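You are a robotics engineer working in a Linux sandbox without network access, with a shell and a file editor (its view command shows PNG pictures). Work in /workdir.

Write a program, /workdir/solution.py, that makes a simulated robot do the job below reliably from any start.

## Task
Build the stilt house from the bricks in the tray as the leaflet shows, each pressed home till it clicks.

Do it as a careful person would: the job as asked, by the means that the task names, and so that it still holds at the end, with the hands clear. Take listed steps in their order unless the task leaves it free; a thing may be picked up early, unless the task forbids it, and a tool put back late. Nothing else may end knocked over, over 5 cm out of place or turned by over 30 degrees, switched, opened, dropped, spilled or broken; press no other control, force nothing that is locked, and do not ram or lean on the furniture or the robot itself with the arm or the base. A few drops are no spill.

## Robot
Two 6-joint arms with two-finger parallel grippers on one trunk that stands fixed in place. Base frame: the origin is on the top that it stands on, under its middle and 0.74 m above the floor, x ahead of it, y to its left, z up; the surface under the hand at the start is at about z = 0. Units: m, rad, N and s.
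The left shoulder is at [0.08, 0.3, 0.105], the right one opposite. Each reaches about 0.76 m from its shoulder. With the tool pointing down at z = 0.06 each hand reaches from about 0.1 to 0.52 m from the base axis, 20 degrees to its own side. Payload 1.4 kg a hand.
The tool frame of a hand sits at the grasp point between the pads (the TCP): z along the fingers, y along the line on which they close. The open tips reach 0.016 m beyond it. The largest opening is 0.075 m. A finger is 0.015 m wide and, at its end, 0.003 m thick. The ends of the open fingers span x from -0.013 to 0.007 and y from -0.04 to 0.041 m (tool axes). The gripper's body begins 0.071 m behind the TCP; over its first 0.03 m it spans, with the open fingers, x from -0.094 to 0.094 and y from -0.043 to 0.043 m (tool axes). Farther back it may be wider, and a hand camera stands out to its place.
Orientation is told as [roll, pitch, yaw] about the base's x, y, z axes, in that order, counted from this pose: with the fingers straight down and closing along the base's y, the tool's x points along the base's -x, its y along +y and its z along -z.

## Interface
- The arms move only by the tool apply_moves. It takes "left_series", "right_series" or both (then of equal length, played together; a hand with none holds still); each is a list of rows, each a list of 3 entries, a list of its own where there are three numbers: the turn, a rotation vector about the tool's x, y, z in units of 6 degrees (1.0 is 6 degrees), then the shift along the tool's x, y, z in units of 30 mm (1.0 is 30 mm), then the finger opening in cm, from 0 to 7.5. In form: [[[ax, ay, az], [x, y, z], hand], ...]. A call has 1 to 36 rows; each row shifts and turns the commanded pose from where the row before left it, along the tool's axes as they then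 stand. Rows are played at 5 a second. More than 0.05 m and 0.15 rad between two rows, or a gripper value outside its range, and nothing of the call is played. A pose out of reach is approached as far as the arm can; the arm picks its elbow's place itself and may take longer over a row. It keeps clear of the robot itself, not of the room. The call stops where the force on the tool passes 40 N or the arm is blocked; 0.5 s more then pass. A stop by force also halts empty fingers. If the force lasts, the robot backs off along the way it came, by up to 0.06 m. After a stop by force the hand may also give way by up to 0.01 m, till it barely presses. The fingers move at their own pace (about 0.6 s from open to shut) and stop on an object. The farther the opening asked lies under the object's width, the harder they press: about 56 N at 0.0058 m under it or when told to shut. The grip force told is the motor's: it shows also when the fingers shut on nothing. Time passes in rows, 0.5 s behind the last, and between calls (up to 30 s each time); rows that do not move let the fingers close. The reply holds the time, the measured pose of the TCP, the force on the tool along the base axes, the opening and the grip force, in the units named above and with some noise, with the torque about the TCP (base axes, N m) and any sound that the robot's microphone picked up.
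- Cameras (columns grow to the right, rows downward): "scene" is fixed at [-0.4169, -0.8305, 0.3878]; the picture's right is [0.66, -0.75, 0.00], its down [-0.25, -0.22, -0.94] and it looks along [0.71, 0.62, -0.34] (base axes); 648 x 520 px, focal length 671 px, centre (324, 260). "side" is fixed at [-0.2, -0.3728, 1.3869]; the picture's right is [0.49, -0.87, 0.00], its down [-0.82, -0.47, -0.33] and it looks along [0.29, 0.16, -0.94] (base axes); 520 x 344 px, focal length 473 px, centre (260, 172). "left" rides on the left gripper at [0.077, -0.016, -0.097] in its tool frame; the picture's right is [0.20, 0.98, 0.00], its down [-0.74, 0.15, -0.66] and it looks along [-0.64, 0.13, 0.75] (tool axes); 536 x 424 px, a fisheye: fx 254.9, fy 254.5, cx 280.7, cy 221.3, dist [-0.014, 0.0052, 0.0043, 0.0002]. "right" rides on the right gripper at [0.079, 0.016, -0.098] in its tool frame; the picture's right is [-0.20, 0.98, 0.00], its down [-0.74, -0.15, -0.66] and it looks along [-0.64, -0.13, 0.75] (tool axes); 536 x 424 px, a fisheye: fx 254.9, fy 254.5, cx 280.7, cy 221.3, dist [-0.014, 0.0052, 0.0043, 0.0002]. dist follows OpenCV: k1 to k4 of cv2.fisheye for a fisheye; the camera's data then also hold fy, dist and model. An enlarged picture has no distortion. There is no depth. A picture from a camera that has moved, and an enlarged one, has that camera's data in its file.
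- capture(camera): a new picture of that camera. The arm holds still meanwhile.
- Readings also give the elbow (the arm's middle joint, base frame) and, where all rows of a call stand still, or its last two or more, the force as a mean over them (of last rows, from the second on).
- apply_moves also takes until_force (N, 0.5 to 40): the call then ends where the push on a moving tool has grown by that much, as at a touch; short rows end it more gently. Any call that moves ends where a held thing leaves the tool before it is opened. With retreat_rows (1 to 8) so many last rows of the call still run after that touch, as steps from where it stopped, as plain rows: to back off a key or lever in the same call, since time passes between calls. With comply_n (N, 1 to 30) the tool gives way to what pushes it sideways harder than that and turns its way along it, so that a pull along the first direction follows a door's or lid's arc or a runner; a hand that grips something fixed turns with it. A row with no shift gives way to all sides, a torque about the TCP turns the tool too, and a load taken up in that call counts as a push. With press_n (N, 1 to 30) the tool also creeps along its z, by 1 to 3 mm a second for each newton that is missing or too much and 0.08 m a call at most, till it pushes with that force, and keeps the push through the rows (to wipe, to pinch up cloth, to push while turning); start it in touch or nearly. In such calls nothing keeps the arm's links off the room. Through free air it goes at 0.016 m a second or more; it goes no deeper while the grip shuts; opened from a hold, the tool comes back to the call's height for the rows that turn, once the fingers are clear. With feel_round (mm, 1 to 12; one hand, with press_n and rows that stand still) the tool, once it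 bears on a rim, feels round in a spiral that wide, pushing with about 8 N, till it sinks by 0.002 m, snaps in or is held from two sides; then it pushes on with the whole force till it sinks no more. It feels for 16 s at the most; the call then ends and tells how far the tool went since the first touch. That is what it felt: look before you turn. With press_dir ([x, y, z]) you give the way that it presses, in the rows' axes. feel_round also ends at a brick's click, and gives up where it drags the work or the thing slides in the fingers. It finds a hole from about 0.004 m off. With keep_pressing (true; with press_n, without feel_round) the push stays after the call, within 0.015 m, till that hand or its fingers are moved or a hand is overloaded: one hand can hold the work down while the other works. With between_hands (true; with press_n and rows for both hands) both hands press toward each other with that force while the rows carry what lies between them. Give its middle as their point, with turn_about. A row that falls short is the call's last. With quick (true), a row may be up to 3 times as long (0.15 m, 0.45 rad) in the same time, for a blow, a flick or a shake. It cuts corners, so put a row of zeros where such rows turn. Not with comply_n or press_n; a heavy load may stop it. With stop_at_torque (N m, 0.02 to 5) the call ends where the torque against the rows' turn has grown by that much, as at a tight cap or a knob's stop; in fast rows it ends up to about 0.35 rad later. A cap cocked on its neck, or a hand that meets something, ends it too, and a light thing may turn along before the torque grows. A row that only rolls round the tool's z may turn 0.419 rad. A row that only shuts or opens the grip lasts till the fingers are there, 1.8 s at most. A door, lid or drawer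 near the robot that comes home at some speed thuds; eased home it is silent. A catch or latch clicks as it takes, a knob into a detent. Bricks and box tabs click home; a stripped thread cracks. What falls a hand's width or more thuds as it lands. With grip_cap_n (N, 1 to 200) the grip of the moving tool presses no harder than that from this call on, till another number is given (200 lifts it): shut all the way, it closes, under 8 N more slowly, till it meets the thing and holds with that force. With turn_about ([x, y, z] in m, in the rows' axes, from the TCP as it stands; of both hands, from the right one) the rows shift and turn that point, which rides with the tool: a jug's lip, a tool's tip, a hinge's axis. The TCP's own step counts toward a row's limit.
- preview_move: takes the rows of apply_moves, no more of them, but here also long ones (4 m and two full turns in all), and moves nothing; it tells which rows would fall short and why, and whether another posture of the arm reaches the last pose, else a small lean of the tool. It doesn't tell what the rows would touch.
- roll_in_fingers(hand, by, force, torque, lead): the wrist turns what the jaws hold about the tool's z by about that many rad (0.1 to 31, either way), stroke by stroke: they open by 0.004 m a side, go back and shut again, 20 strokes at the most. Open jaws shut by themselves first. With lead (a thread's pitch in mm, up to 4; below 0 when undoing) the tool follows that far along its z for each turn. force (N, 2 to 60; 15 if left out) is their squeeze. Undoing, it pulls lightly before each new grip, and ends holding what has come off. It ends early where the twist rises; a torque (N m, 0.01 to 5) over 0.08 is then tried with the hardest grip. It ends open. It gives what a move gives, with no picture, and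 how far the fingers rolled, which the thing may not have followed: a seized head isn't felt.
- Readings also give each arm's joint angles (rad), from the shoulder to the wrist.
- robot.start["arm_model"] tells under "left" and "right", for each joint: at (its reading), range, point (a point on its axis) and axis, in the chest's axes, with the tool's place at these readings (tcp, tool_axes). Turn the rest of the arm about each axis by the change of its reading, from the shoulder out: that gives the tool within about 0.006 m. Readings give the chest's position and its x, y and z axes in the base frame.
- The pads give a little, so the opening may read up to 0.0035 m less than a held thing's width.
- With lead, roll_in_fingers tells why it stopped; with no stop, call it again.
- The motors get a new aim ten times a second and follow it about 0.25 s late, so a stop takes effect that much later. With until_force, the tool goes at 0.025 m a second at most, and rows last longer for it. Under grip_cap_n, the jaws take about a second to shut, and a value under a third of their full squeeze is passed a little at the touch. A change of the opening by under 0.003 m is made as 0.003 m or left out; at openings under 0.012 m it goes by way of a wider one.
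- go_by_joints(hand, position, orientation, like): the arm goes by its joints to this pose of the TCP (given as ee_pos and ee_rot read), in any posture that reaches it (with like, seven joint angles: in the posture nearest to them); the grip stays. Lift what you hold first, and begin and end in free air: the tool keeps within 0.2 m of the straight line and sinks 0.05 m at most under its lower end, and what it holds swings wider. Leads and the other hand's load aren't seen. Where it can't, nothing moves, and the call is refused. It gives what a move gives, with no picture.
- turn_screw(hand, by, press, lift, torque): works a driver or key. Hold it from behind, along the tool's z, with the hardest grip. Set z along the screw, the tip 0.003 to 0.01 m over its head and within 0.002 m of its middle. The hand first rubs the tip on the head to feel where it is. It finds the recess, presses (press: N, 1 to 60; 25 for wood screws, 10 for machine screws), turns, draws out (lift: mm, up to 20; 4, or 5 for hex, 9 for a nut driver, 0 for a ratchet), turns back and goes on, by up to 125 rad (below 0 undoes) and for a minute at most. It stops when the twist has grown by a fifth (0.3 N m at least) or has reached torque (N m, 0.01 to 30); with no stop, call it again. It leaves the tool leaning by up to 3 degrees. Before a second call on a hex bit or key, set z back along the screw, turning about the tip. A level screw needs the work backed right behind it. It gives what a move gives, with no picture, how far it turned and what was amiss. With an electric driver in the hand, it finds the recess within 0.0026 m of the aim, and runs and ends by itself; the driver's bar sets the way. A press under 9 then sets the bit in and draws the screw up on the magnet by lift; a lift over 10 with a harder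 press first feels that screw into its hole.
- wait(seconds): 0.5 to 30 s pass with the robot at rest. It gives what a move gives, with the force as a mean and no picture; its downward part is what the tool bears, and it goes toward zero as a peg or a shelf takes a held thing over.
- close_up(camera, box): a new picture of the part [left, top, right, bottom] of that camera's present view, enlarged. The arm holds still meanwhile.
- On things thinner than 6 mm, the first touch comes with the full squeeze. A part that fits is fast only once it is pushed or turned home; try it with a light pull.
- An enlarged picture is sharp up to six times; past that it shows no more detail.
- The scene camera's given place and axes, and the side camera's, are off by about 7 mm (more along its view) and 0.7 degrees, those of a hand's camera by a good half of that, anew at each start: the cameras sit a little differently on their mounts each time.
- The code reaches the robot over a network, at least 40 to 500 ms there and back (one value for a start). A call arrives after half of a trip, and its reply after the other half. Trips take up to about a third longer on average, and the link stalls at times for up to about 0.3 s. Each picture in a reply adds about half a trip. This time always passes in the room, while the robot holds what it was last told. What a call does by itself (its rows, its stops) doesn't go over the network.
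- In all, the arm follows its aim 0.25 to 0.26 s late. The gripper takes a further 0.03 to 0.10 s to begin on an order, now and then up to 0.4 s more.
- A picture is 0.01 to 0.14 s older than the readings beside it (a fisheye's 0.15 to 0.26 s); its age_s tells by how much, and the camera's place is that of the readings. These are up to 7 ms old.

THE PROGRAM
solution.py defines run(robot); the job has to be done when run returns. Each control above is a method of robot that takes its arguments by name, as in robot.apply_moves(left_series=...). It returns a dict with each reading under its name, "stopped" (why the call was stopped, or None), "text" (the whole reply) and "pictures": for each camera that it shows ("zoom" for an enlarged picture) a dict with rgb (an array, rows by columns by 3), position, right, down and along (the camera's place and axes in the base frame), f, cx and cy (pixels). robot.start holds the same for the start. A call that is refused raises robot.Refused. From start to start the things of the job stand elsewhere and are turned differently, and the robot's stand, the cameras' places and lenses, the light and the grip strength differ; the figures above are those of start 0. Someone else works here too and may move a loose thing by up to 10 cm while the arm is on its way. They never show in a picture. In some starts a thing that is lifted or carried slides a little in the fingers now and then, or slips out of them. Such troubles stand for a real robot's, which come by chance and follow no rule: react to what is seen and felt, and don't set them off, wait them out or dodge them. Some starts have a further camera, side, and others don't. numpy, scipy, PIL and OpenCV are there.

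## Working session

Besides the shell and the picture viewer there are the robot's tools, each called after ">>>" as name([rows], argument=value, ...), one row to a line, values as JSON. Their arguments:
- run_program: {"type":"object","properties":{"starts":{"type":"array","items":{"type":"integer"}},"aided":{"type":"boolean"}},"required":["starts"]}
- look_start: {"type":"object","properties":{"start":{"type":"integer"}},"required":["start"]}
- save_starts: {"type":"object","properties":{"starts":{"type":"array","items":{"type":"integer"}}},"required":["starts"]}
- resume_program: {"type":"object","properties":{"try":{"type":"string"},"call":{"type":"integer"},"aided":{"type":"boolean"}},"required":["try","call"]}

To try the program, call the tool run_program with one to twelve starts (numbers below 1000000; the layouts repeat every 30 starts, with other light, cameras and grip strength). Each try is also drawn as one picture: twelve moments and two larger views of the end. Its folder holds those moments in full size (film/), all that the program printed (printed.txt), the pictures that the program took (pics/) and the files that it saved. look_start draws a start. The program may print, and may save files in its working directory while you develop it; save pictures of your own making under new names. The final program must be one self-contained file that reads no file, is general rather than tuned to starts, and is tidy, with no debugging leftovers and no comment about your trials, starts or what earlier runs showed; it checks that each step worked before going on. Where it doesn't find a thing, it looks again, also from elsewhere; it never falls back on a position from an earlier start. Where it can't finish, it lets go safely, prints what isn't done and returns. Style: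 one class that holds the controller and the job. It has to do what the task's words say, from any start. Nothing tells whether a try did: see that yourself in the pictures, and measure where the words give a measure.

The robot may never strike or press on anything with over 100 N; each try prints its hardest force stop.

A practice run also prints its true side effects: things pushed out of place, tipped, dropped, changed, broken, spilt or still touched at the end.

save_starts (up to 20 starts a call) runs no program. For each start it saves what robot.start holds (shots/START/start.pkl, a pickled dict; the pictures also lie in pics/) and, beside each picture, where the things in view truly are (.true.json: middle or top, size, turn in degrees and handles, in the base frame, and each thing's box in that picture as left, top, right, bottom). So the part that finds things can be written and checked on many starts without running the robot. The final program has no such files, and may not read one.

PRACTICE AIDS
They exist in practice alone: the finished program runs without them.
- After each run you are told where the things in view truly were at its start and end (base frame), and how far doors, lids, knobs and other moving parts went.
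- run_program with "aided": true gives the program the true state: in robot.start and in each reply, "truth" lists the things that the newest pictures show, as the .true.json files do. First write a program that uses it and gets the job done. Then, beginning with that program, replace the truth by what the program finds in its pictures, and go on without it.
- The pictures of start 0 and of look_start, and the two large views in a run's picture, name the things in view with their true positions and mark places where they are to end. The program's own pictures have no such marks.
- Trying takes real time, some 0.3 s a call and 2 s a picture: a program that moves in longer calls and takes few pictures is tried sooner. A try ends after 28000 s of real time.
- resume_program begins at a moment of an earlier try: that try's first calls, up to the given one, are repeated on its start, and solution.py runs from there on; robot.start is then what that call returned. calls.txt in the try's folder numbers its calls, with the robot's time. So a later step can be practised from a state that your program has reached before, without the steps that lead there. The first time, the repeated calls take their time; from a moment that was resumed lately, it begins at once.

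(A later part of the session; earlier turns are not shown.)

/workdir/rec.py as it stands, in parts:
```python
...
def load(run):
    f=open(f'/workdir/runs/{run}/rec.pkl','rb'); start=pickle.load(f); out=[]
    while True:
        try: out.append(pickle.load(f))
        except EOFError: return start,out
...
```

```bash
cd /workdir && ls -la runs/037*/rec.pkl; for s in 197:500 197:800; do r=${s%:*}; n=${s#*:}; echo "== $r"; awk -v n=$n '$1>=n-14 && $1<=n+14' runs/037_start$r/log.txt | cut -c1-150; done; echo == 186; awk '$1>=845 && $1<=875' runs/035_start186/log.txt | cut -c1-150;  echo == 170; awk '$1>=344 && $1<=360' runs/031_start170/log.txt | cut -c1-150; echo == 207; awk '$1>=508 && $1<=537' runs/037_start207/log.txt | cut -c1-150
```

```text
== 197
 486  740  56    measure 0.48 off [-2.6  -1.03  1.67 -5.13  0.31  3.65] level -0.9 F11 house [-0.75  0.17  0.39 -0.49]
 488  743  56    measure 0.45 off [11.11 -0.34  5.78  0.65 -0.31  3.38] level -1.4 F12 house [-8.3   0.38 -0.01  0.87]
 489  745  56    push 6 None [1.6, -1.6, 12.9] [0.28, 0.18, 0.04] tilt [-11.38   2.28   1.15  -0.41  -0.35  -1.97]
 490  746  57    push 12 None [2.2, 0.1, 18.8] [0.33, 0.28, 0.06] tilt [-11.25   4.23   1.12  -0.05  -0.47  -1.25]
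 491  748  57    push 18 None [0.4, -2.0, 23.7] [0.47, 0.28, 0.06] tilt [-14.76  11.21   1.03   2.21   0.21   0.22]
 492  748  57    measure 0.47 off [ 3.88  6.37 -6.86  0.15  0.12  4.32] level -0.4 F24 house [ 9.89  2.66 -1.09 -3.44]
 493  750  57    push 0 None [2.4, -0.1, 1.9] [0.05, 0.07, 0.04] tilt [-10.23  -2.63  -0.72  -1.1   -0.59  -3.2 ]
 495  752  57    measure 0.48 off [-1.82  6.14 -6.87 -0.54  0.05  4.34] level -0.3 F11 house [ 5.88 -0.37 -0.16 -0.59]
 497  756  57    measure 0.50 off [-0.31 -2.73  0.51 -0.41  0.77  4.48] level -0.1 F10 house [ 0.58 -0.14 -0.19 -0.38]
 499  759  57    measure 0.44 off [11.52 -2.47  6.54  0.51 -0.28  3.55] level -1.3 F11 house [-5.5   0.27  0.28  0.89]
 500  760  57    push 6 pop, click [0.4, -1.3, 11.3] [0.27, 0.17, 0.04] tilt [-11.81   1.16   0.19  -0.27  -0.27  -2.18]
 501  762  57    push 12 None [2.5, -1.1, 19.2] [0.39, 0.27, 0.02] tilt [-13.75   2.25   0.17   0.45  -0.35  -1.85]
 502  763  57    push 18 None [0.6, -2.5, 22.8] [0.47, 0.3, 0.06] tilt [-14.84   8.12   2.03   1.68   0.07  -0.44]
 503  763  57    measure 0.48 off [ 4.09  4.89 -7.23 -0.1   0.15  4.52] level -0.2 F23 house [ 9.19  2.27 -0.78 -2.91]
 504  765  57    push 0 None [2.3, -0.9, 2.2] [0.07, 0.08, 0.03] tilt [-11.15  -3.74   0.26  -0.89  -0.38  -3.22]
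 506  768  58    measure 0.50 off [-5.11  1.3  -3.56 -0.01  0.09  4.58] level -0.1 F11 house [ 5.08 -0.36 -0.01 -0.31]
 507  769  58    push 6 None [1.1, -0.6, 12.8] [0.22, 0.24, 0.0] tilt [ 3.2   3.63  3.72 -0.03  0.03 -3.08]
 508  771  58    push 12 None [1.7, -0.2, 18.5] [0.3, 0.29, 0.04] tilt [ 1.39  6.65  3.68  0.64 -0.02 -2.34]
 509  772  58    push 18 None [0.1, -2.0, 23.5] [0.49, 0.3, 0.02] tilt [-0.75 11.6   5.56  2.05  0.57 -0.66]
 510  772  58    measure 0.48 off [ 0.24  5.16 -7.36  0.09  0.08  4.38] level -0.2 F24 house [ 2.71  2.71 -0.78 -3.13]
 511  774  58    push 0 None [2.0, -0.2, 2.4] [0.07, 0.05, 0.04] tilt [ 0.42 -1.11  5.7  -0.63  0.29 -4.03]
 513  777  58    measure 0.50 off [-4.68  0.36 -1.67  0.02  0.16  3.29] level -1.3 F11 house [ 2.   -0.49 -0.38 -0.36]
 514  778  58    push 6 None [-1.7, -2.3, 11.8] [0.12, -0.03, -0.01] tilt [ 3.5   3.97  0.3   0.41  0.44 -1.77]
== 197
 786 1188  74    push 12 None [-3.4, 1.8, 16.0] [-0.14, -0.31, 0.0] tilt [ 5.02  5.27 -4.77  4.04 -3.72 -0.64]
 787 1189  74    push 12 None [-0.7, 3.6, 16.2] [-0.45, 0.07, -0.06] tilt [-5.26  6.95 -1.98  3.82  1.76 -0.62]
 788 1191  74    push 12 None [-1.4, -0.6, 16.4] [-0.05, -0.18, 0.18] tilt [ -8.35   5.52 -20.67   1.83  -0.96   0.94]
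 789 1192  74    push 12 None [1.1, 3.0, 16.3] [-0.31, 0.06, -0.13] tilt [10.62  6.57 15.77  2.12 -0.82  0.59]
 790 1194  74    push 12 None [-2.2, -1.6, 14.9] [-0.03, -0.25, 0.1] tilt [-0.74  6.51 -6.53 -0.16 -4.04  1.76]
 791 1195  74    push 12 None [2.3, 0.5, 15.6] [-0.05, -0.16, 0.18] tilt [-0.77  6.51 -6.52 -0.1   1.97  1.62]
 792 1196  74    push 12 None [-1.6, 1.2, 17.3] [-0.04, -0.19, 0.02] tilt [ 1.67  4.56 -1.06  1.64 -0.77  0.92]
 793 1198  74    push 18 None [-0.4, 1.7, 22.1] [-0.08, -0.25, 0.03] tilt [ 1.81  5.48 -2.88  2.33 -1.6   1.15]
 794 1198  74    measure 0.45 off [-2.2   7.21 -0.97 -0.55 -0.15  0.6 ] level -4.0 F22 house [ 0.52  0.75  0.1  -0.71]
 795 1199  74    push 18 None [-4.9, 1.2, 21.6] [-0.05, -0.55, -0.02] tilt [ 9.26  3.98 -5.64  5.28 -4.71  1.51]
 796 1201  74    push 18 None [-0.6, 4.8, 22.4] [-0.34, -0.19, -0.05] tilt [ 6.84  5.16 -4.74  4.8   0.31  0.77]
 797 1202  74    push 18 None [-0.9, 2.0, 21.9] [-0.12, -0.28, -0.11] tilt [13.34  5.49 17.58  1.8  -1.13  1.07]
 798 1204  75    push 18 None [-1.5, -0.1, 21.9] [-0.13, -0.18, 0.12] tilt [ -6.68   5.32 -23.4    2.24  -1.12   2.07]
 799 1205  75    push 18 click [-2.2, -1.5, 20.9] [-0.05, -0.48, 0.08] tilt [10.7  -0.13 -5.48  0.55 -4.16  3.37]
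 800 1206  75    push 18 pop, click [-2.1, 2.1, 21.9] [-0.12, -0.37, -0.02] tilt [ 7.23  0.19 -2.77  1.95 -1.02  1.08]
 801 1208  75    push 0 None [-0.6, 1.1, -0.3] [-0.04, -0.12, -0.03] tilt [ 4.78 -6.55 -0.76 -0.07 -0.64  0.16]
 804 1210  75    glance 0.50 [ 3.34  1.23 -0.65  0.48]
 804 1210  75    inspect 0.53 [ 2.95 -2.03 -1.19 -0.21  0.1   0.33]
 804 1210  75 SET blue 1 0.3
 805 1215  75 END
== 186
 846 1325  75    push 6 None [0.4, 0.4, 10.6] [0.0, 0.08, -0.03] tilt [-0.32 -1.43  0.94  0.26  0.15 -0.49]
 847 1326  75    push 12 None [-2.2, -0.2, 15.8] [-0.04, 0.15, 0.01] tilt [-4.24 -1.44  2.06  0.31  0.02  0.55]
 848 1328  75    push 18 None [1.7, 0.1, 22.3] [0.02, 0.26, -0.01] tilt [-4.34 -3.32 -0.91 -0.56  0.91  0.97]
 849 1329  75    push 18 click [0.2, 2.1, 22.7] [-0.07, 0.17, -0.04] tilt [-4.21 -1.46  4.06 -2.32  2.98  1.05]
 850 1330  75    push 18 None [0.9, 1.0, 22.3] [-0.03, 0.26, -0.02] tilt [-4.31 -3.29  1.08 -0.4   0.78  1.07]
 851 1332  75    push 0 None [0.6, 0.4, 2.0] [0.04, -0.01, 0.01] tilt [ 2.72  1.39  0.8   0.96 -0.7  -1.57]
 852 1333  75 FAST 1
 852 1333  75    tips [ 48.  -56.   30.1] 0.0 3.3032878039619966
 855 1336  75    glance 0.39 [-4.01 -1.02 -0.78  0.21]
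 857 1340  75    push 6 None [0.2, 0.5, 11.3] [-0.03, 0.09, 0.0] tilt [-1.73 -4.28  1.97 -0.06  0.25 -0.34]
 858 1342  75    push 12 None [-0.9, 0.3, 16.0] [-0.03, 0.05, 0.0] tilt [-2.71 -5.23  4.01  0.15  0.31  0.34]
 859 1343  75    push 18 None [-0.2, 0.6, 23.6] [-0.1, 0.16, -0.01] tilt [-4.7  -5.18  2.06 -0.42  0.82  1.23]
 860 1345  75    push 18 pop [-2.6, 0.5, 22.2] [-0.09, 0.07, -0.06] tilt [-4.62 -4.3   6.05 -2.44  3.05  1.01]
 861 1346  75    push 18 None [0.9, -0.6, 22.9] [-0.05, 0.13, 0.04] tilt [-2.73 -4.11 -0.    2.05 -2.11  1.06]
 862 1348  75    push 18 None [-1.6, -0.1, 22.0] [-0.05, 0.08, 0.02] tilt [-13.15   6.73   6.18   3.26   3.     1.16]
 863 1349  75    push 18 None [1.9, 2.1, 23.2] [-0.12, 0.1, -0.02] tilt [-1.67 -5.13  3.98 -1.95 -0.96  2.26]
 864 1350  75    push 24 None [-0.3, -0.7, 26.3] [-0.08, 0.09, 0.01] tilt [-11.24   3.81   2.15   1.01   2.58   5.2 ]
 865 1352  75    push 24 None [-1.9, 1.5, 26.3] [-0.12, 0.03, -0.03] tilt [-13.11   5.63   6.19  -0.84   4.76   5.25]
 866 1353  75    push 24 None [1.6, -1.2, 26.7] [-0.09, 0.17, 0.09] tilt [-13.24   2.97   2.22   3.5   -0.05   4.48]
 867 1355  76    push 24 None [-1.3, -1.3, 27.5] [-0.01, 0.08, 0.0] tilt [-21.71  15.74   4.42   3.16   3.84   4.13]
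 868 1356  76    push 24 None [2.3, 1.7, 28.3] [-0.1, 0.13, 0.03] tilt [-6.49 -2.08  4.07 -2.17 -0.54  2.8 ]
 869 1358  76    push 29 None [-0.3, -1.0, 30.8] [-0.07, 0.08, 0.03] tilt [-13.14   4.87   4.2    1.26   2.82   6.06]
 870 1359  76    push 29 None [-2.5, 0.6, 30.7] [-0.1, 0.02, -0.01] tilt [-16.98   7.63   5.3   -0.96   5.17   6.  ]
 871 1360  76    push 29 None [1.5, -0.9, 30.9] [-0.05, 0.13, 0.06] tilt [-16.02   8.01   2.27   3.37   0.24   6.03]
 872 1362  76    push 29 None [-0.9, -1.7, 31.0] [-0.06, 0.02, -0.01] tilt [-24.53  18.77   4.52   4.09   5.25   6.07]
 873 1363  76    push 29 None [3.1, 2.6, 30.3] [-0.17, 0.1, 0.0] tilt [-12.21   2.91   4.19  -1.94  -0.04   5.9 ]
 874 1365  76    push 33 None [-0.8, -1.0, 34.2] [-0.11, 0.04, 0.0] tilt [-13.13   4.95   4.2    1.07   3.26   6.36]
 875 1366  76    push 0 None [-1.5, -1.1, -0.1] [-0.01, 0.01, 0.02] tilt [ 5.33 -0.38  4.7   1.15 -0.71 -1.28]
== 170
 345  500  34    measure 0.53 off [-0.03  1.82  0.24 -5.61 -3.48  4.6 ] level 0.1 F12 house [-0.69  0.2  -0.37 -0.16]
 347  503  34    measure 0.53 off [-0.26  1.31  4.34  0.43 -0.02  2.9 ] level -1.6 F9 house [ 0.29  0.08  0.07 -0.03]
 348  505  34    push 6 None [-0.4, 0.7, 11.0] [0.04, 0.03, 0.06] tilt [ 0.27  1.44 -4.54 -0.64 -0.4  -1.41]
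 349  506  34    push 12 None [0.4, -0.3, 16.2] [0.07, -0.16, 0.06] tilt [ 0.68  3.41 -2.63  0.25 -0.65  1.58]
 350  506  34    measure 0.52 off [-0.4   0.42  3.97  0.37 -0.03  0.31] level -4.2 F16 house [-0.86 -0.69 -1.05 -0.81]
 351  508  34    push 18 None [-0.6, -0.3, 20.8] [0.08, -0.33, 0.05] tilt [ 4.12  5.33 -4.64  0.88 -0.42  2.15]
 352  508  35    measure 0.51 off [-0.73  0.79  3.95  0.34 -0.01  0.29] level -4.2 F21 house [ 1.07 -0.47 -0.04 -0.6 ]
 353  510  35    push 18 None [-4.6, -2.6, 20.5] [0.17, -0.61, 0.09] tilt [ 4.99 12.17 -4.81  3.91 -2.9   1.4 ]
 354  511  35    push 18 pop, click [2.0, -0.1, 22.6] [0.08, 0.12, 0.06] tilt [ 3.84  5.34 -1.72 -0.35  0.76  3.86]
 355  512  35    push 18 None [-0.8, -2.4, 20.9] [0.17, -0.15, 0.11] tilt [ 0.18  1.4  -4.53 -1.72 -2.8   2.73]
 356  514  35    push 18 None [-3.9, -0.3, 21.5] [0.16, -0.37, 0.01] tilt [ 4.89  3.44 -1.69  3.58  0.93  1.44]
 357  515  35    push 24 None [-1.7, 0.0, 26.0] [0.17, -0.23, 0.04] tilt [ 9.88 18.96 -5.05  3.89 -1.72  6.76]
 358  515  35    measure 0.48 off [-2.85  3.71  3.61  0.08  0.12  0.04] level -4.5 F26 house [-2.32 -2.37 -1.74 -4.76]
 359  517  35    push 24 None [-2.6, -1.5, 26.1] [0.21, -0.31, 0.1] tilt [ 9.38 23.83 -7.13  6.13 -3.49  5.56]
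 360  518  35    push 24 None [1.6, 1.1, 26.5] [0.12, -0.05, 0.02] tilt [ 9.67 12.19 -1.93  0.43  0.14  7.11]
== 207
 508  974  65    at grip [10.13 -3.1  -4.05  0.63 -1.85 -0.2 ]
 509  975  65    width 62.7 of 63.6 57.7
 512  981  65    held 0.47 [ 2.    3.24 -6.54  0.64 -0.53 -0.77]
 512  981  65    measure 0.51 off [ 3.15 -1.28 -3.97  2.42 -6.05 25.83] level 21.2 F1 house [ 6.6  -0.03 -1.67 -0.52]
 513  985  65    rehearse [-6.19  0.85  0.79  0.89  1.07  0.59]
 514  985  65    measure 0.50 off [ 6.79  2.96  0.65 -0.69  1.74  8.23] level 3.5 F1 house [ 0.21 -0.07  0.17  0.27]
 516  989  65    measure 0.50 off [ -8.71 -11.94  -4.51   2.61  -2.27   4.53] level -0.4 F5 house [ 0.52  0.   -0.13 -0.89]
 518  992  66    measure 0.51 off [ 0.72 -5.54  3.87 -1.03  0.23  4.21] level -0.4 F11 house [ 0.75  0.14 -0.03 -0.52]
 520  996  66    measure 0.49 off [-1.35 -1.84  3.59  0.43  0.17  3.16] level -1.4 F11 house [ 3.16 -0.07 -0.29  0.17]
 521  998  66    push 6 None [-0.5, -0.4, 9.3] [0.07, 0.09, 0.02] tilt [-0.04 -1.61 -2.96 -0.28 -0.16 -1.45]
 522 1000  66    push 12 None [2.8, 1.3, 17.6] [0.06, 0.09, 0.06] tilt [-1.91  0.43 -2.98  0.05 -0.13 -0.61]
 523 1001  66    push 18 None [0.5, -0.1, 21.5] [0.02, -0.02, 0.03] tilt [-2.74  3.39 -2.98  0.7   0.13  0.68]
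 524 1001  66    measure 0.49 off [-0.69 -0.32  3.24  0.45  0.07  2.38] level -2.1 F22 house [ 1.01  1.49 -0.77 -1.75]
 525 1004  66    push 24 None [-0.4, -1.1, 25.4] [0.26, 0.02, 0.06] tilt [-8.56 15.32 -1.02  3.81  1.05  6.09]
 526 1004  66    measure 0.45 off [ 3.36  5.28  1.57  0.52 -0.06  0.09] level -4.6 F25 house [ 2.09  2.44 -1.36 -3.61]
 527 1006  66    push 24 None [4.5, 1.6, 28.0] [-0.07, 0.72, 0.11] tilt [-7.72 12.33 -1.04  0.35 -1.39  4.89]
 528 1008  66    push 24 None [0.1, 2.0, 25.9] [0.01, 0.15, -0.02] tilt [-6.89 15.27  1.89  1.6   2.11  5.9 ]
 529 1009  66    push 24 None [1.6, -0.3, 25.7] [0.11, 0.13, 0.24] tilt [-13.78  13.43 -22.43   3.93   0.65   5.65]
 530 1011  66    push 24 None [0.5, -1.4, 24.3] [0.13, 0.01, -0.12] tilt [-6.41 17.25 24.28  4.28  0.68  7.21]
 531 1012  66    push 24 None [1.1, -1.9, 24.7] [0.3, 0.12, 0.08] tilt [-14.15  17.47  -0.04   6.13  -1.49   5.52]
 532 1014  66    push 24 pop [-2.2, -1.6, 25.2] [0.31, -0.05, 0.02] tilt [-17.65  28.35   3.98   7.09   2.73   6.5 ]
 533 1016  66    push 24 None [2.1, -0.2, 26.6] [0.27, 0.21, 0.07] tilt [-13.79  15.49   1.89   3.34   0.68   4.97]
 534 1017  66    push 29 None [0.4, -2.4, 31.1] [0.33, 0.07, 0.05] tilt [-18.15  22.47   2.93   4.37   1.28   8.53]
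 535 1017  66    measure 0.41 off [14.28 13.86 -2.55  0.57 -0.16 -0.28] level -5.3 F31 house [ 3.75  0.44 -0.12 -1.98]
 536 1020  66    push 29 None [5.6, 1.3, 31.8] [0.06, 0.88, 0.1] tilt [-16.82  13.61   1.85   2.15  -1.18   8.98]
 537 1021  66    push 29 click [-2.8, -2.3, 28.9] [0.68, -0.05, 0.06] tilt [-15.72  17.47   5.79   3.07   3.04   9.15]ls: cannot access 'runs/037*/rec.pkl': No such file or directory
```

```bash
cd /workdir && cat > t63.py <<'EOF'
import pickle
f=open('runs/041_start144/rec.pkl','rb'); pickle.load(f); n=0
while n<505:
    name,k,r=pickle.load(f); n+=1
    if n in (467,499,500,501,504): print(n,name,[k for k in r if 'left' not in k]); print(r['text'][:1500]); print()
EOF
python3 t63.py
```

```text
467 apply_moves ['stopped', 'text', 'clock', 'right_ee_pos', 'right_ee_rot', 'right_ft_force', 'right_mean force', 'right_torque', 'right_width', 'right_grasp_force', 'right_joint angles', 'right_elbow', "right joints allow a turn about the tool's z of", 'chest position', 'chest axes', 'heard', 'pictures']
clock: 1016.5
left_ee_pos: [0.1805, 0.4546, 0.1461]
left_ee_rot: [-0.024, 0.036, 0.906]
left_ft_force: [0.4, -0.2, -0.6]
left_mean force: [0.01, -0.12, 0.15]
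left_torque: [0.01, 0.01, -0.03]
left_width: 0.0
left_grasp_force: 45.4
left_joint angles: [-0.925, -0.086, 0.0, 1.831, 1.435, 1.548, -0.019]
left_elbow: [0.0579, 0.2981, 0.368]
right_ee_pos: [0.3472, -0.1872, 0.0766]
right_ee_rot: [-0.035, -0.267, -0.901]
right_ft_force: [0.7, 0.0, -1.5]
right_mean force: [0.57, 0.45, -0.91]
right_torque: [0.02, 0.0, -0.01]
right_width: 0.0257
right_grasp_force: 0.0
right_joint angles: [0.384, 0.161, 0.0, 1.822, 1.117, 1.836, 1.283]
right_elbow: [0.118, -0.2769, 0.3661]
right joints allow a turn about the tool's z of: [0.698, -3.491]
chest position: [-0.0, -0.0001, 0.1052]
chest axes: [[1.0, 0.0, 0.0], [0.0, 1.0, 0.0], [0.0, 0.0, 1.0]]
heard: pop

499 apply_moves ['stopped', 'text', 'clock', 'right_ee_pos', 'right_ee_rot', 'right_ft_force', 'right_torque', 'right_width', 'right_grasp_force', 'right_joint angles', 'right_elbow', "right joints allow a turn about the tool's z of", 'chest position', 'chest axes', 'pictures']
clock: 1067.6
left_ee_pos: [0.1806, 0.4546, 0.1461]
left_ee_rot: [-0.024, 0.036, 0.906]
left_ft_force: [0.2, -0.1, 0.6]
left_torque: [0.01, 0.04, 0.0]
left_width: 0.0
left_grasp_force: 45.8
left_joint angles: [-0.925, -0.086, 0.0, 1.831, 1.435, 1.548, -0.017]
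left_elbow: [0.0579, 0.2981, 0.368]
right_ee_pos: [0.3955, -0.1446, 0.0909]
right_ee_rot: [-0.012, -0.216, 0.663]
right_ft_force: [-0.7, -1.8, 20.8]
right_torque: [0.07, -0.24, -0.01]
right_width: 0.0626
right_grasp_force: 58.9
right_joint angles: [0.443, 0.344, 0.0, 1.541, 1.042, 1.536, -0.215]
right_elbow: [0.158, -0.253, 0.3542]
right joints allow a turn about the tool's z of: [2.269, -1.92]
chest position: [-0.0, -0.0001, 0.1052]
chest axes: [[1.0, 0.0, 0.0003], [0.0, 1.0, -0.0001], [-0.0003, 0.0001, 1.0]]

500 close_up ['stopped', 'text', '1.40 times; it has an f, cx and cy of its own', 'pictures']
1.40 times; it has an f, cx and cy of its own

501 apply_moves ['stopped', 'text', 'clock', 'right_ee_pos', 'right_ee_rot', 'right_ft_force', 'right_torque', 'right_width', 'right_grasp_force', 'right_joint angles', 'right_elbow', "right joints allow a turn about the tool's z of", 'chest position', 'chest axes', 'pictures']
clock: 1069.3
left_ee_pos: [0.1806, 0.4546, 0.1461]
left_ee_rot: [-0.024, 0.036, 0.906]
left_ft_force: [0.0, 1.1, -0.6]
left_torque: [-0.01, 0.01, -0.03]
left_width: 0.0
left_grasp_force: 45.1
left_joint angles: [-0.925, -0.086, 0.0, 1.831, 1.435, 1.548, -0.017]
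left_elbow: [0.0579, 0.2981, 0.368]
right_ee_pos: [0.3953, -0.1437, 0.0909]
right_ee_rot: [-0.012, -0.216, 0.665]
right_ft_force: [-2.7, -2.9, 20.3]
right_torque: [0.18, -0.5, 0.07]
right_width: 0.0626
right_grasp_force: 58.8
right_joint angles: [0.445, 0.346, 0.0, 1.538, 1.044, 1.538, -0.213]
right_elbow: [0.1589, -0.2531, 0.3531]
right joints allow a turn about the tool's z of: [2.269, -1.92]
chest position: [-0.0, -0.0001, 0.1052]
chest axes: [[1.0, 0.0, 0.0003], [0.0, 1.0, -0.0001], [-0.0003, 0.0001, 1.0]]

504 apply_moves ['stopped', 'text', 'clock', 'right_ee_pos', 'right_ee_rot', 'right_ft_force', 'right_torque', 'right_width', 'right_grasp_force', 'right_joint angles', 'right_elbow', "right joints allow a turn about the tool's z of", 'chest position', 'chest axes', 'heard', 'pictures']
clock: 1073.6
left_ee_pos: [0.1806, 0.4546, 0.146]
left_ee_rot: [-0.024, 0.036, 0.906]
left_ft_force: [0.2, -1.0, 0.1]
left_torque: [0.0, 0.03, -0.02]
left_width: 0.0
left_grasp_force: 45.4
left_joint angles: [-0.925, -0.086, 0.0, 1.831, 1.435, 1.548, -0.017]
left_elbow: [0.0579, 0.2981, 0.368]
right_ee_pos: [0.3936, -0.1449, 0.0892]
right_ee_rot: [-0.016, -0.215, 0.667]
right_ft_force: [2.8, 0.3, 22.1]
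right_torque: [-0.18, 0.21, 0.02]
right_width: 0.0626
right_grasp_force: 59.0
right_joint angles: [0.447, 0.339, 0.0, 1.555, 1.035, 1.539, -0.216]
right_elbow: [0.1568, -0.254, 0.3541]
right joints allow a turn about the tool's z of: [2.269, -1.92]
chest position: [-0.0, -0.0001, 0.1052]
chest axes: [[1.0, 0.0, 0.0003], [0.0, 1.0, -0.0001], [-0.0003, 0.0001, 1.0]]
heard: pop, click
```

```bash
cd /workdir && for d in runs/035* runs/037*; do echo -n "${d: -3}: "; awk '/ SET /{printf "%s%s ", substr($5,1,3), $6; after=1} / STEP /{after=0} /   tips/{printf (after?"M":"t")} /push .*(pop)/{printf "p"} /push .*click/{if(after)printf "c"}' $d/log.txt; echo; done
```

```text
181: bro1 bro1 bro1 bro1 bei1 bei1 whi1 whi1 yel1 yel1 red1 red1 bla1 gre1 blu1 
183: bro1 bro1 bro1 bro1 bei1 bei1 whi1 whi1 yel1 yel1 red1 
185: bro1 bro1 bro1 bro1 bei1 bei1 whi1 whi1 yel1 yel1 red1 red1 bla1 gre1 blu1 
186: bro1 bro1 bro1 bro1 tbei0 MMMMMbei1 whi1 whi1 yel1 yel1 red1 red1 bla1 gre1 blu1 McMpMcMMMMMMMMMMMMM
188: bro1 bro1 bro1 bro1 bei1 bei1 whi1 whi1 yel1 yel1 red1 red1 bla1 gre1 blu1 
190: bro1 bro1 bro1 bro1 bei1 bei1 whi1 whi1 yel1 yel1 red1 red1 bla1 gre1 blu1 
192: bro1 bro1 bro1 bro1 bei1 
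194: bro1 bro1 bro1 bro1 bei1 bei1 whi1 whi1 yel1 yel1 red1 red1 bla1 gre1 blu1 
196: bro1 bro1 bro1 bro1 bei1 bei1 whi1 whi1 yel1 yel1 red1 red1 bla1 gre1 pblu1 
199: bro1 bro1 bro1 bro1 bei1 bei1 whi1 whi1 yel1 yel1 red1 red1 bla1 gre1 blu1 
197: bro1 bro1 bro1 bro1 bei1 bei1 whi1 whi1 yel1 yel1 pred1 tred0 MMMcbla1 gre1 pblu1 
198: bro1 bro1 bro1 bro1 bei1 bei1 whi1 whi1 yel1 yel1 red1 red1 bla1 gre1 blu1 
201: bro1 bro1 bro1 bro1 bei1 bei1 whi1 whi1 yel1 yel1 red1 red1 bla1 gre1 blu1 
202: bro1 bro1 bro1 bro1 bei1 bei1 whi1 whi1 yel1 yel1 red1 red1 bla1 gre1 blu1 
203: bro1 bro1 bro1 bro1 bei1 bei1 whi1 whi1 yel1 yel1 red1 red1 bla1 gre1 blu1 
205: bro1 bro1 bro1 bro1 bei1 bei1 whi1 whi1 yel1 yel1 red1 red1 bla1 
206: bro1 bro1 bro1 bro1 bei1 bei1 whi1 whi1 yel1 yel1 red1 red1 bla1 gre1 blu1 
207: bro1 bro1 bro1 bro1 bei1 bei1 whi1 twhi1 yel1 yel1 ptred0 MMMMMMMMMMMred1 bla1 gre1 blu1 MMMMMMMMMMMMM
208: bro1 bro1 bro1 bro1 bei1 bei1 whi1 whi1 yel1 yel1 red1 red1 bla1 gre1 blu1 
209: bro1 bro1 MMcbro1 bro1 bei1 bei1 pwhi1 Mcwhi1 yel1 yel1 red1 red1 bla1 gre1 blu1 
```

```bash
cd /workdir && for d in runs/03[157]* runs/041*; do awk -v d=${d: -3} '/   tips/{t=1;n=0;w=$0} /   push 0/{t=0} /   push/{n++; if(t&&/click|pop/) print d,$1,"push#",n,"F",$5,$6,$7, substr(w,18,40)}' $d/log.txt; done; awk '$1>=514 && $1<=720' runs/037_start197/log.txt | grep -v "push .* None" | cut -c1-140 | head -60
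```

```text
186 849 push# 4 F 18 click [0.2, tips [ 48.  -48.   30.1] 0.013 3.3075304
186 860 push# 4 F 18 pop [-2.6, tips [ 48.  -56.   30.1] 0.0 3.303287803
186 882 push# 2 F 12 click [-0.7, tips [ -0.   -56.    24.09] 0.0 3.286925
197 670 push# 3 F 18 click [1.3, tips [40.   32.   82.69] 0.013 3.3432961
207 400 push# 3 F 18 click [-0.1, tips [ 0.   8.  74.9] 0.0 3.532484715766
209 226 push# 1 F 6 click [0.5, tips [-32.   48.   30.1] 0.013 3.2835553
209 421 push# 2 F 12 click [-0.2, tips [ 0.  56.  74.9] 0.013 3.4191979296
144 475 push# 2 F 12 click [0.1, tips [40.  32.  74.9] 0.013 3.3560377417
144 1118 push# 3 F 18 click [-1.5, tips [ -0.   -56.    24.09] 0.0 3.190550
 517  781  58    measure 0.50 off [-1.81 10.4  -3.11 -0.02  0.09  0.54] level -4.2 F22 house [ 1.06  1.78 -0.12 -1.5 ]
 520  786  58    push 18 click [-0.2, -0.2, 21.3] [0.07, 0.08, -0.07] tilt [ 0.77 13.91  3.13  0.09  1.65  2.54]
 525  791  59    glance 0.49 [-1.73  0.84  1.36  0.99]
 525  791  59    inspect 0.57 [-2.57 -1.49 -1.65  0.61 -0.11 -0.58]
 525  791  59 SET red 1 -0.6
 525  791  59 STEP 12
 525  791  59 PLAN red ('red', 'right', 'direct', array([ 369.74, -337.73]), np.float64(1.6), 'lean 0')
 528  796  59    rows 0.59 0.36 365 350
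 528  796  59    locate 0.59 [ -0.11  -0.24 -20.07  -6.89   0.83   0.5 ]
 530  798  59    locate 0.53 [-0.15 -0.24 -7.84  1.37 -0.97  0.98]
 531  800  59    rehearse [ 0.28  0.2   0.83 -0.77 -0.25 -0.46]
 532  804  59    at grip [-0.19  1.95  0.18  0.41  0.21 -0.43]
 533  805  59    width 62.6 of 63.6 57.1
 536  811  60    held 0.46 [ 0.53 -1.42 -4.25  1.67 -0.18  2.49]
 536  811  60    measure 0.54 off [ 0.94 13.92 -4.35 11.33 -0.58 32.68] level 27.9 F2 house [ 2.8  -3.77 -0.96 -0.59]
 537  814  60    rehearse [-1.31  2.18  0.23  0.75  0.94  0.76]
 538  814  60    measure 0.52 off [-1.57  0.13  0.29 -0.49 -1.24  8.58] level 4.0 F2 house [ 0.01  1.21  0.38 -0.62]
 540  817  60    measure 0.55 off [-1.79  1.41  4.43  5.29 -0.63  3.99] level -0.6 F10 house [ 0.53  0.3   0.05 -0.26]
 542  820  61    measure 0.51 off [-0.86 -4.25 -2.29  0.32  0.06  4.3 ] level -0.3 F10 house [-0.41 -0.14  0.11  0.16]
 546  824  61    measure 0.51 off [-2.07 -5.34 -0.92  0.29  0.07  4.24] level -0.4 F26 house [-0.36  0.85 -1.19 -1.96]
 549  828  61    measure 0.52 off [-0.6  -3.34 -1.5   0.5  -0.08  4.25] level -0.3 F10 house [ 0.16 -0.08 -0.15 -0.06]
 553  833  61    measure 0.52 off [-2.1  -5.04 -1.22  0.41  0.01  4.21] level -0.4 F24 house [-0.15  1.09 -1.33 -2.09]
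 556  837  61    measure 0.52 off [-0.34 -6.79 -5.47  0.32 -0.17  6.2 ] level 1.6 F12 house [ 1.7   0.04 -0.11 -0.21]
 558  839  62    measure 0.29 off [  8.35 -12.55  -7.36   2.45   1.38  13.74] level 8.8 F-5 house [-0.48 -0.73 -2.97  6.12]
 558  839  62    caught
 560  842  63    measure 0.51 off [  0.99 -15.18  -5.23   0.28  -0.16   6.41] level 1.6 F4 house [-5.62  0.73  0.61  0.93]
 584  874  63    glance 0.51 [ 0.33  1.48 -0.03  0.34]
 584  874  63    inspect 0.52 [ 0.23 -3.97  0.36  0.09 -0.03  0.14]
 584  874  63    tips [24.   32.   88.83] 0.013 3.37779210747229
 587  877  63    glance 0.51 [ 4.59  0.4  -1.7  -0.39]
 611  911  64    glance 0.52 [-4.6  -0.47  1.58  0.43]
 611  911  64    inspect 0.55 [ 0.37 -3.64  0.26  0.05 -0.03 -0.02]
 611  911  64 SET red 0 -0.0
 611  911  64    tips [24.   32.   88.83] 0.013 3.3702043138513442
 614  913  64    glance 0.51 [-2.75 -1.97  0.23 -0.86]
 637  947  64    tips [-24.    32.    88.83] 0.013 3.4428268872015924
 640  950  64    glance 0.54 [ 5.45 -0.18 -2.75  1.13]
 663  984  65    tips [40.   32.   82.69] 0.013 3.343296176964581
 666  986  65    glance 0.52 [-1.4  -0.15  2.77 -0.71]
 670  993  65    push 18 click [1.3, -0.8, 23.2] [0.07, -0.09, -0.04] tilt [-5.67  0.02  1.49 -1.26 -0.1   0.07]
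 672  996  65 STEP 13
 672  996  65 PLAN black ('black', 'right', 'direct', array([ 145.5 , -438.93]), np.float64(2.2), 'lean 0')
 675 1001  66       blob white [ -58. -444.   27.] size 0.50 spread 0.025 ('0.37', np.float64(1.0), array([0., 0.]))
 676 1001  66    rows 0.54 0.37 451 448
 676 1001  66    locate 0.54 [-0.53  0.19 -2.2  -1.11 -1.33  0.37]
 678 1004  66    locate 0.47 [-0.4   0.14  1.87  0.27 -0.52 -0.07]
 679 1007  66    rehearse [ 2.66  1.06  0.86 -0.93  0.38  0.45]
 680 1009  66    at grip [-4.87 -7.59  0.24 -0.81  0.02  2.02]
 681 1012  66    at grip [ -5.03 -10.52   2.27  -2.02   0.92   1.98]
 682 1015  66    at grip [ -5.02 -10.68  -0.72  -1.42   2.2    2.17]
 683 1017  66    width 31.0 of 31.6 56.6
 686 1022  66    rows 0.52 0.39 367 393
 686 1022  66    held 0.52 [ -0.18 -28.34  -1.     1.01  -0.12  -0.18]
 686 1022  67    measure 0.56 off [ 0.93  2.01  4.08 -2.12 -3.06 24.27] level 19.7 F-3 house [-5.41  0.36 -3.4   0.6 ]
 687 1025  67    rehearse [-12.22  -6.28  -2.02  -0.88  -0.06  -3.59]
 688 1027  67    rehearse [-4.45 -4.93 -0.13 -0.25 -0.03 -2.18]
 689 1030  67    rehearse [-2.42 -0.16  3.86 -0.07 -0.34 -1.46]
 690 1030  67    measure 0.58 off [ 2.17 -3.24 -5.28  1.34  0.58 10.2 ] level 5.6 F2 house [ 2.92 -0.65  1.2   0.04]
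 692 1033  67    measure 0.59 off [-7.4  -2.6   3.44 -1.91 -2.6   4.52] level -0.1 F12 house [-0.17  0.42  0.03 -0.98]
 694 1036  67    measure 0.58 off [-3.02 -1.6  -4.22  0.43  0.65  4.62] level 0.1 F12 house [ 1.02 -0.27  0.23  0.06]
```

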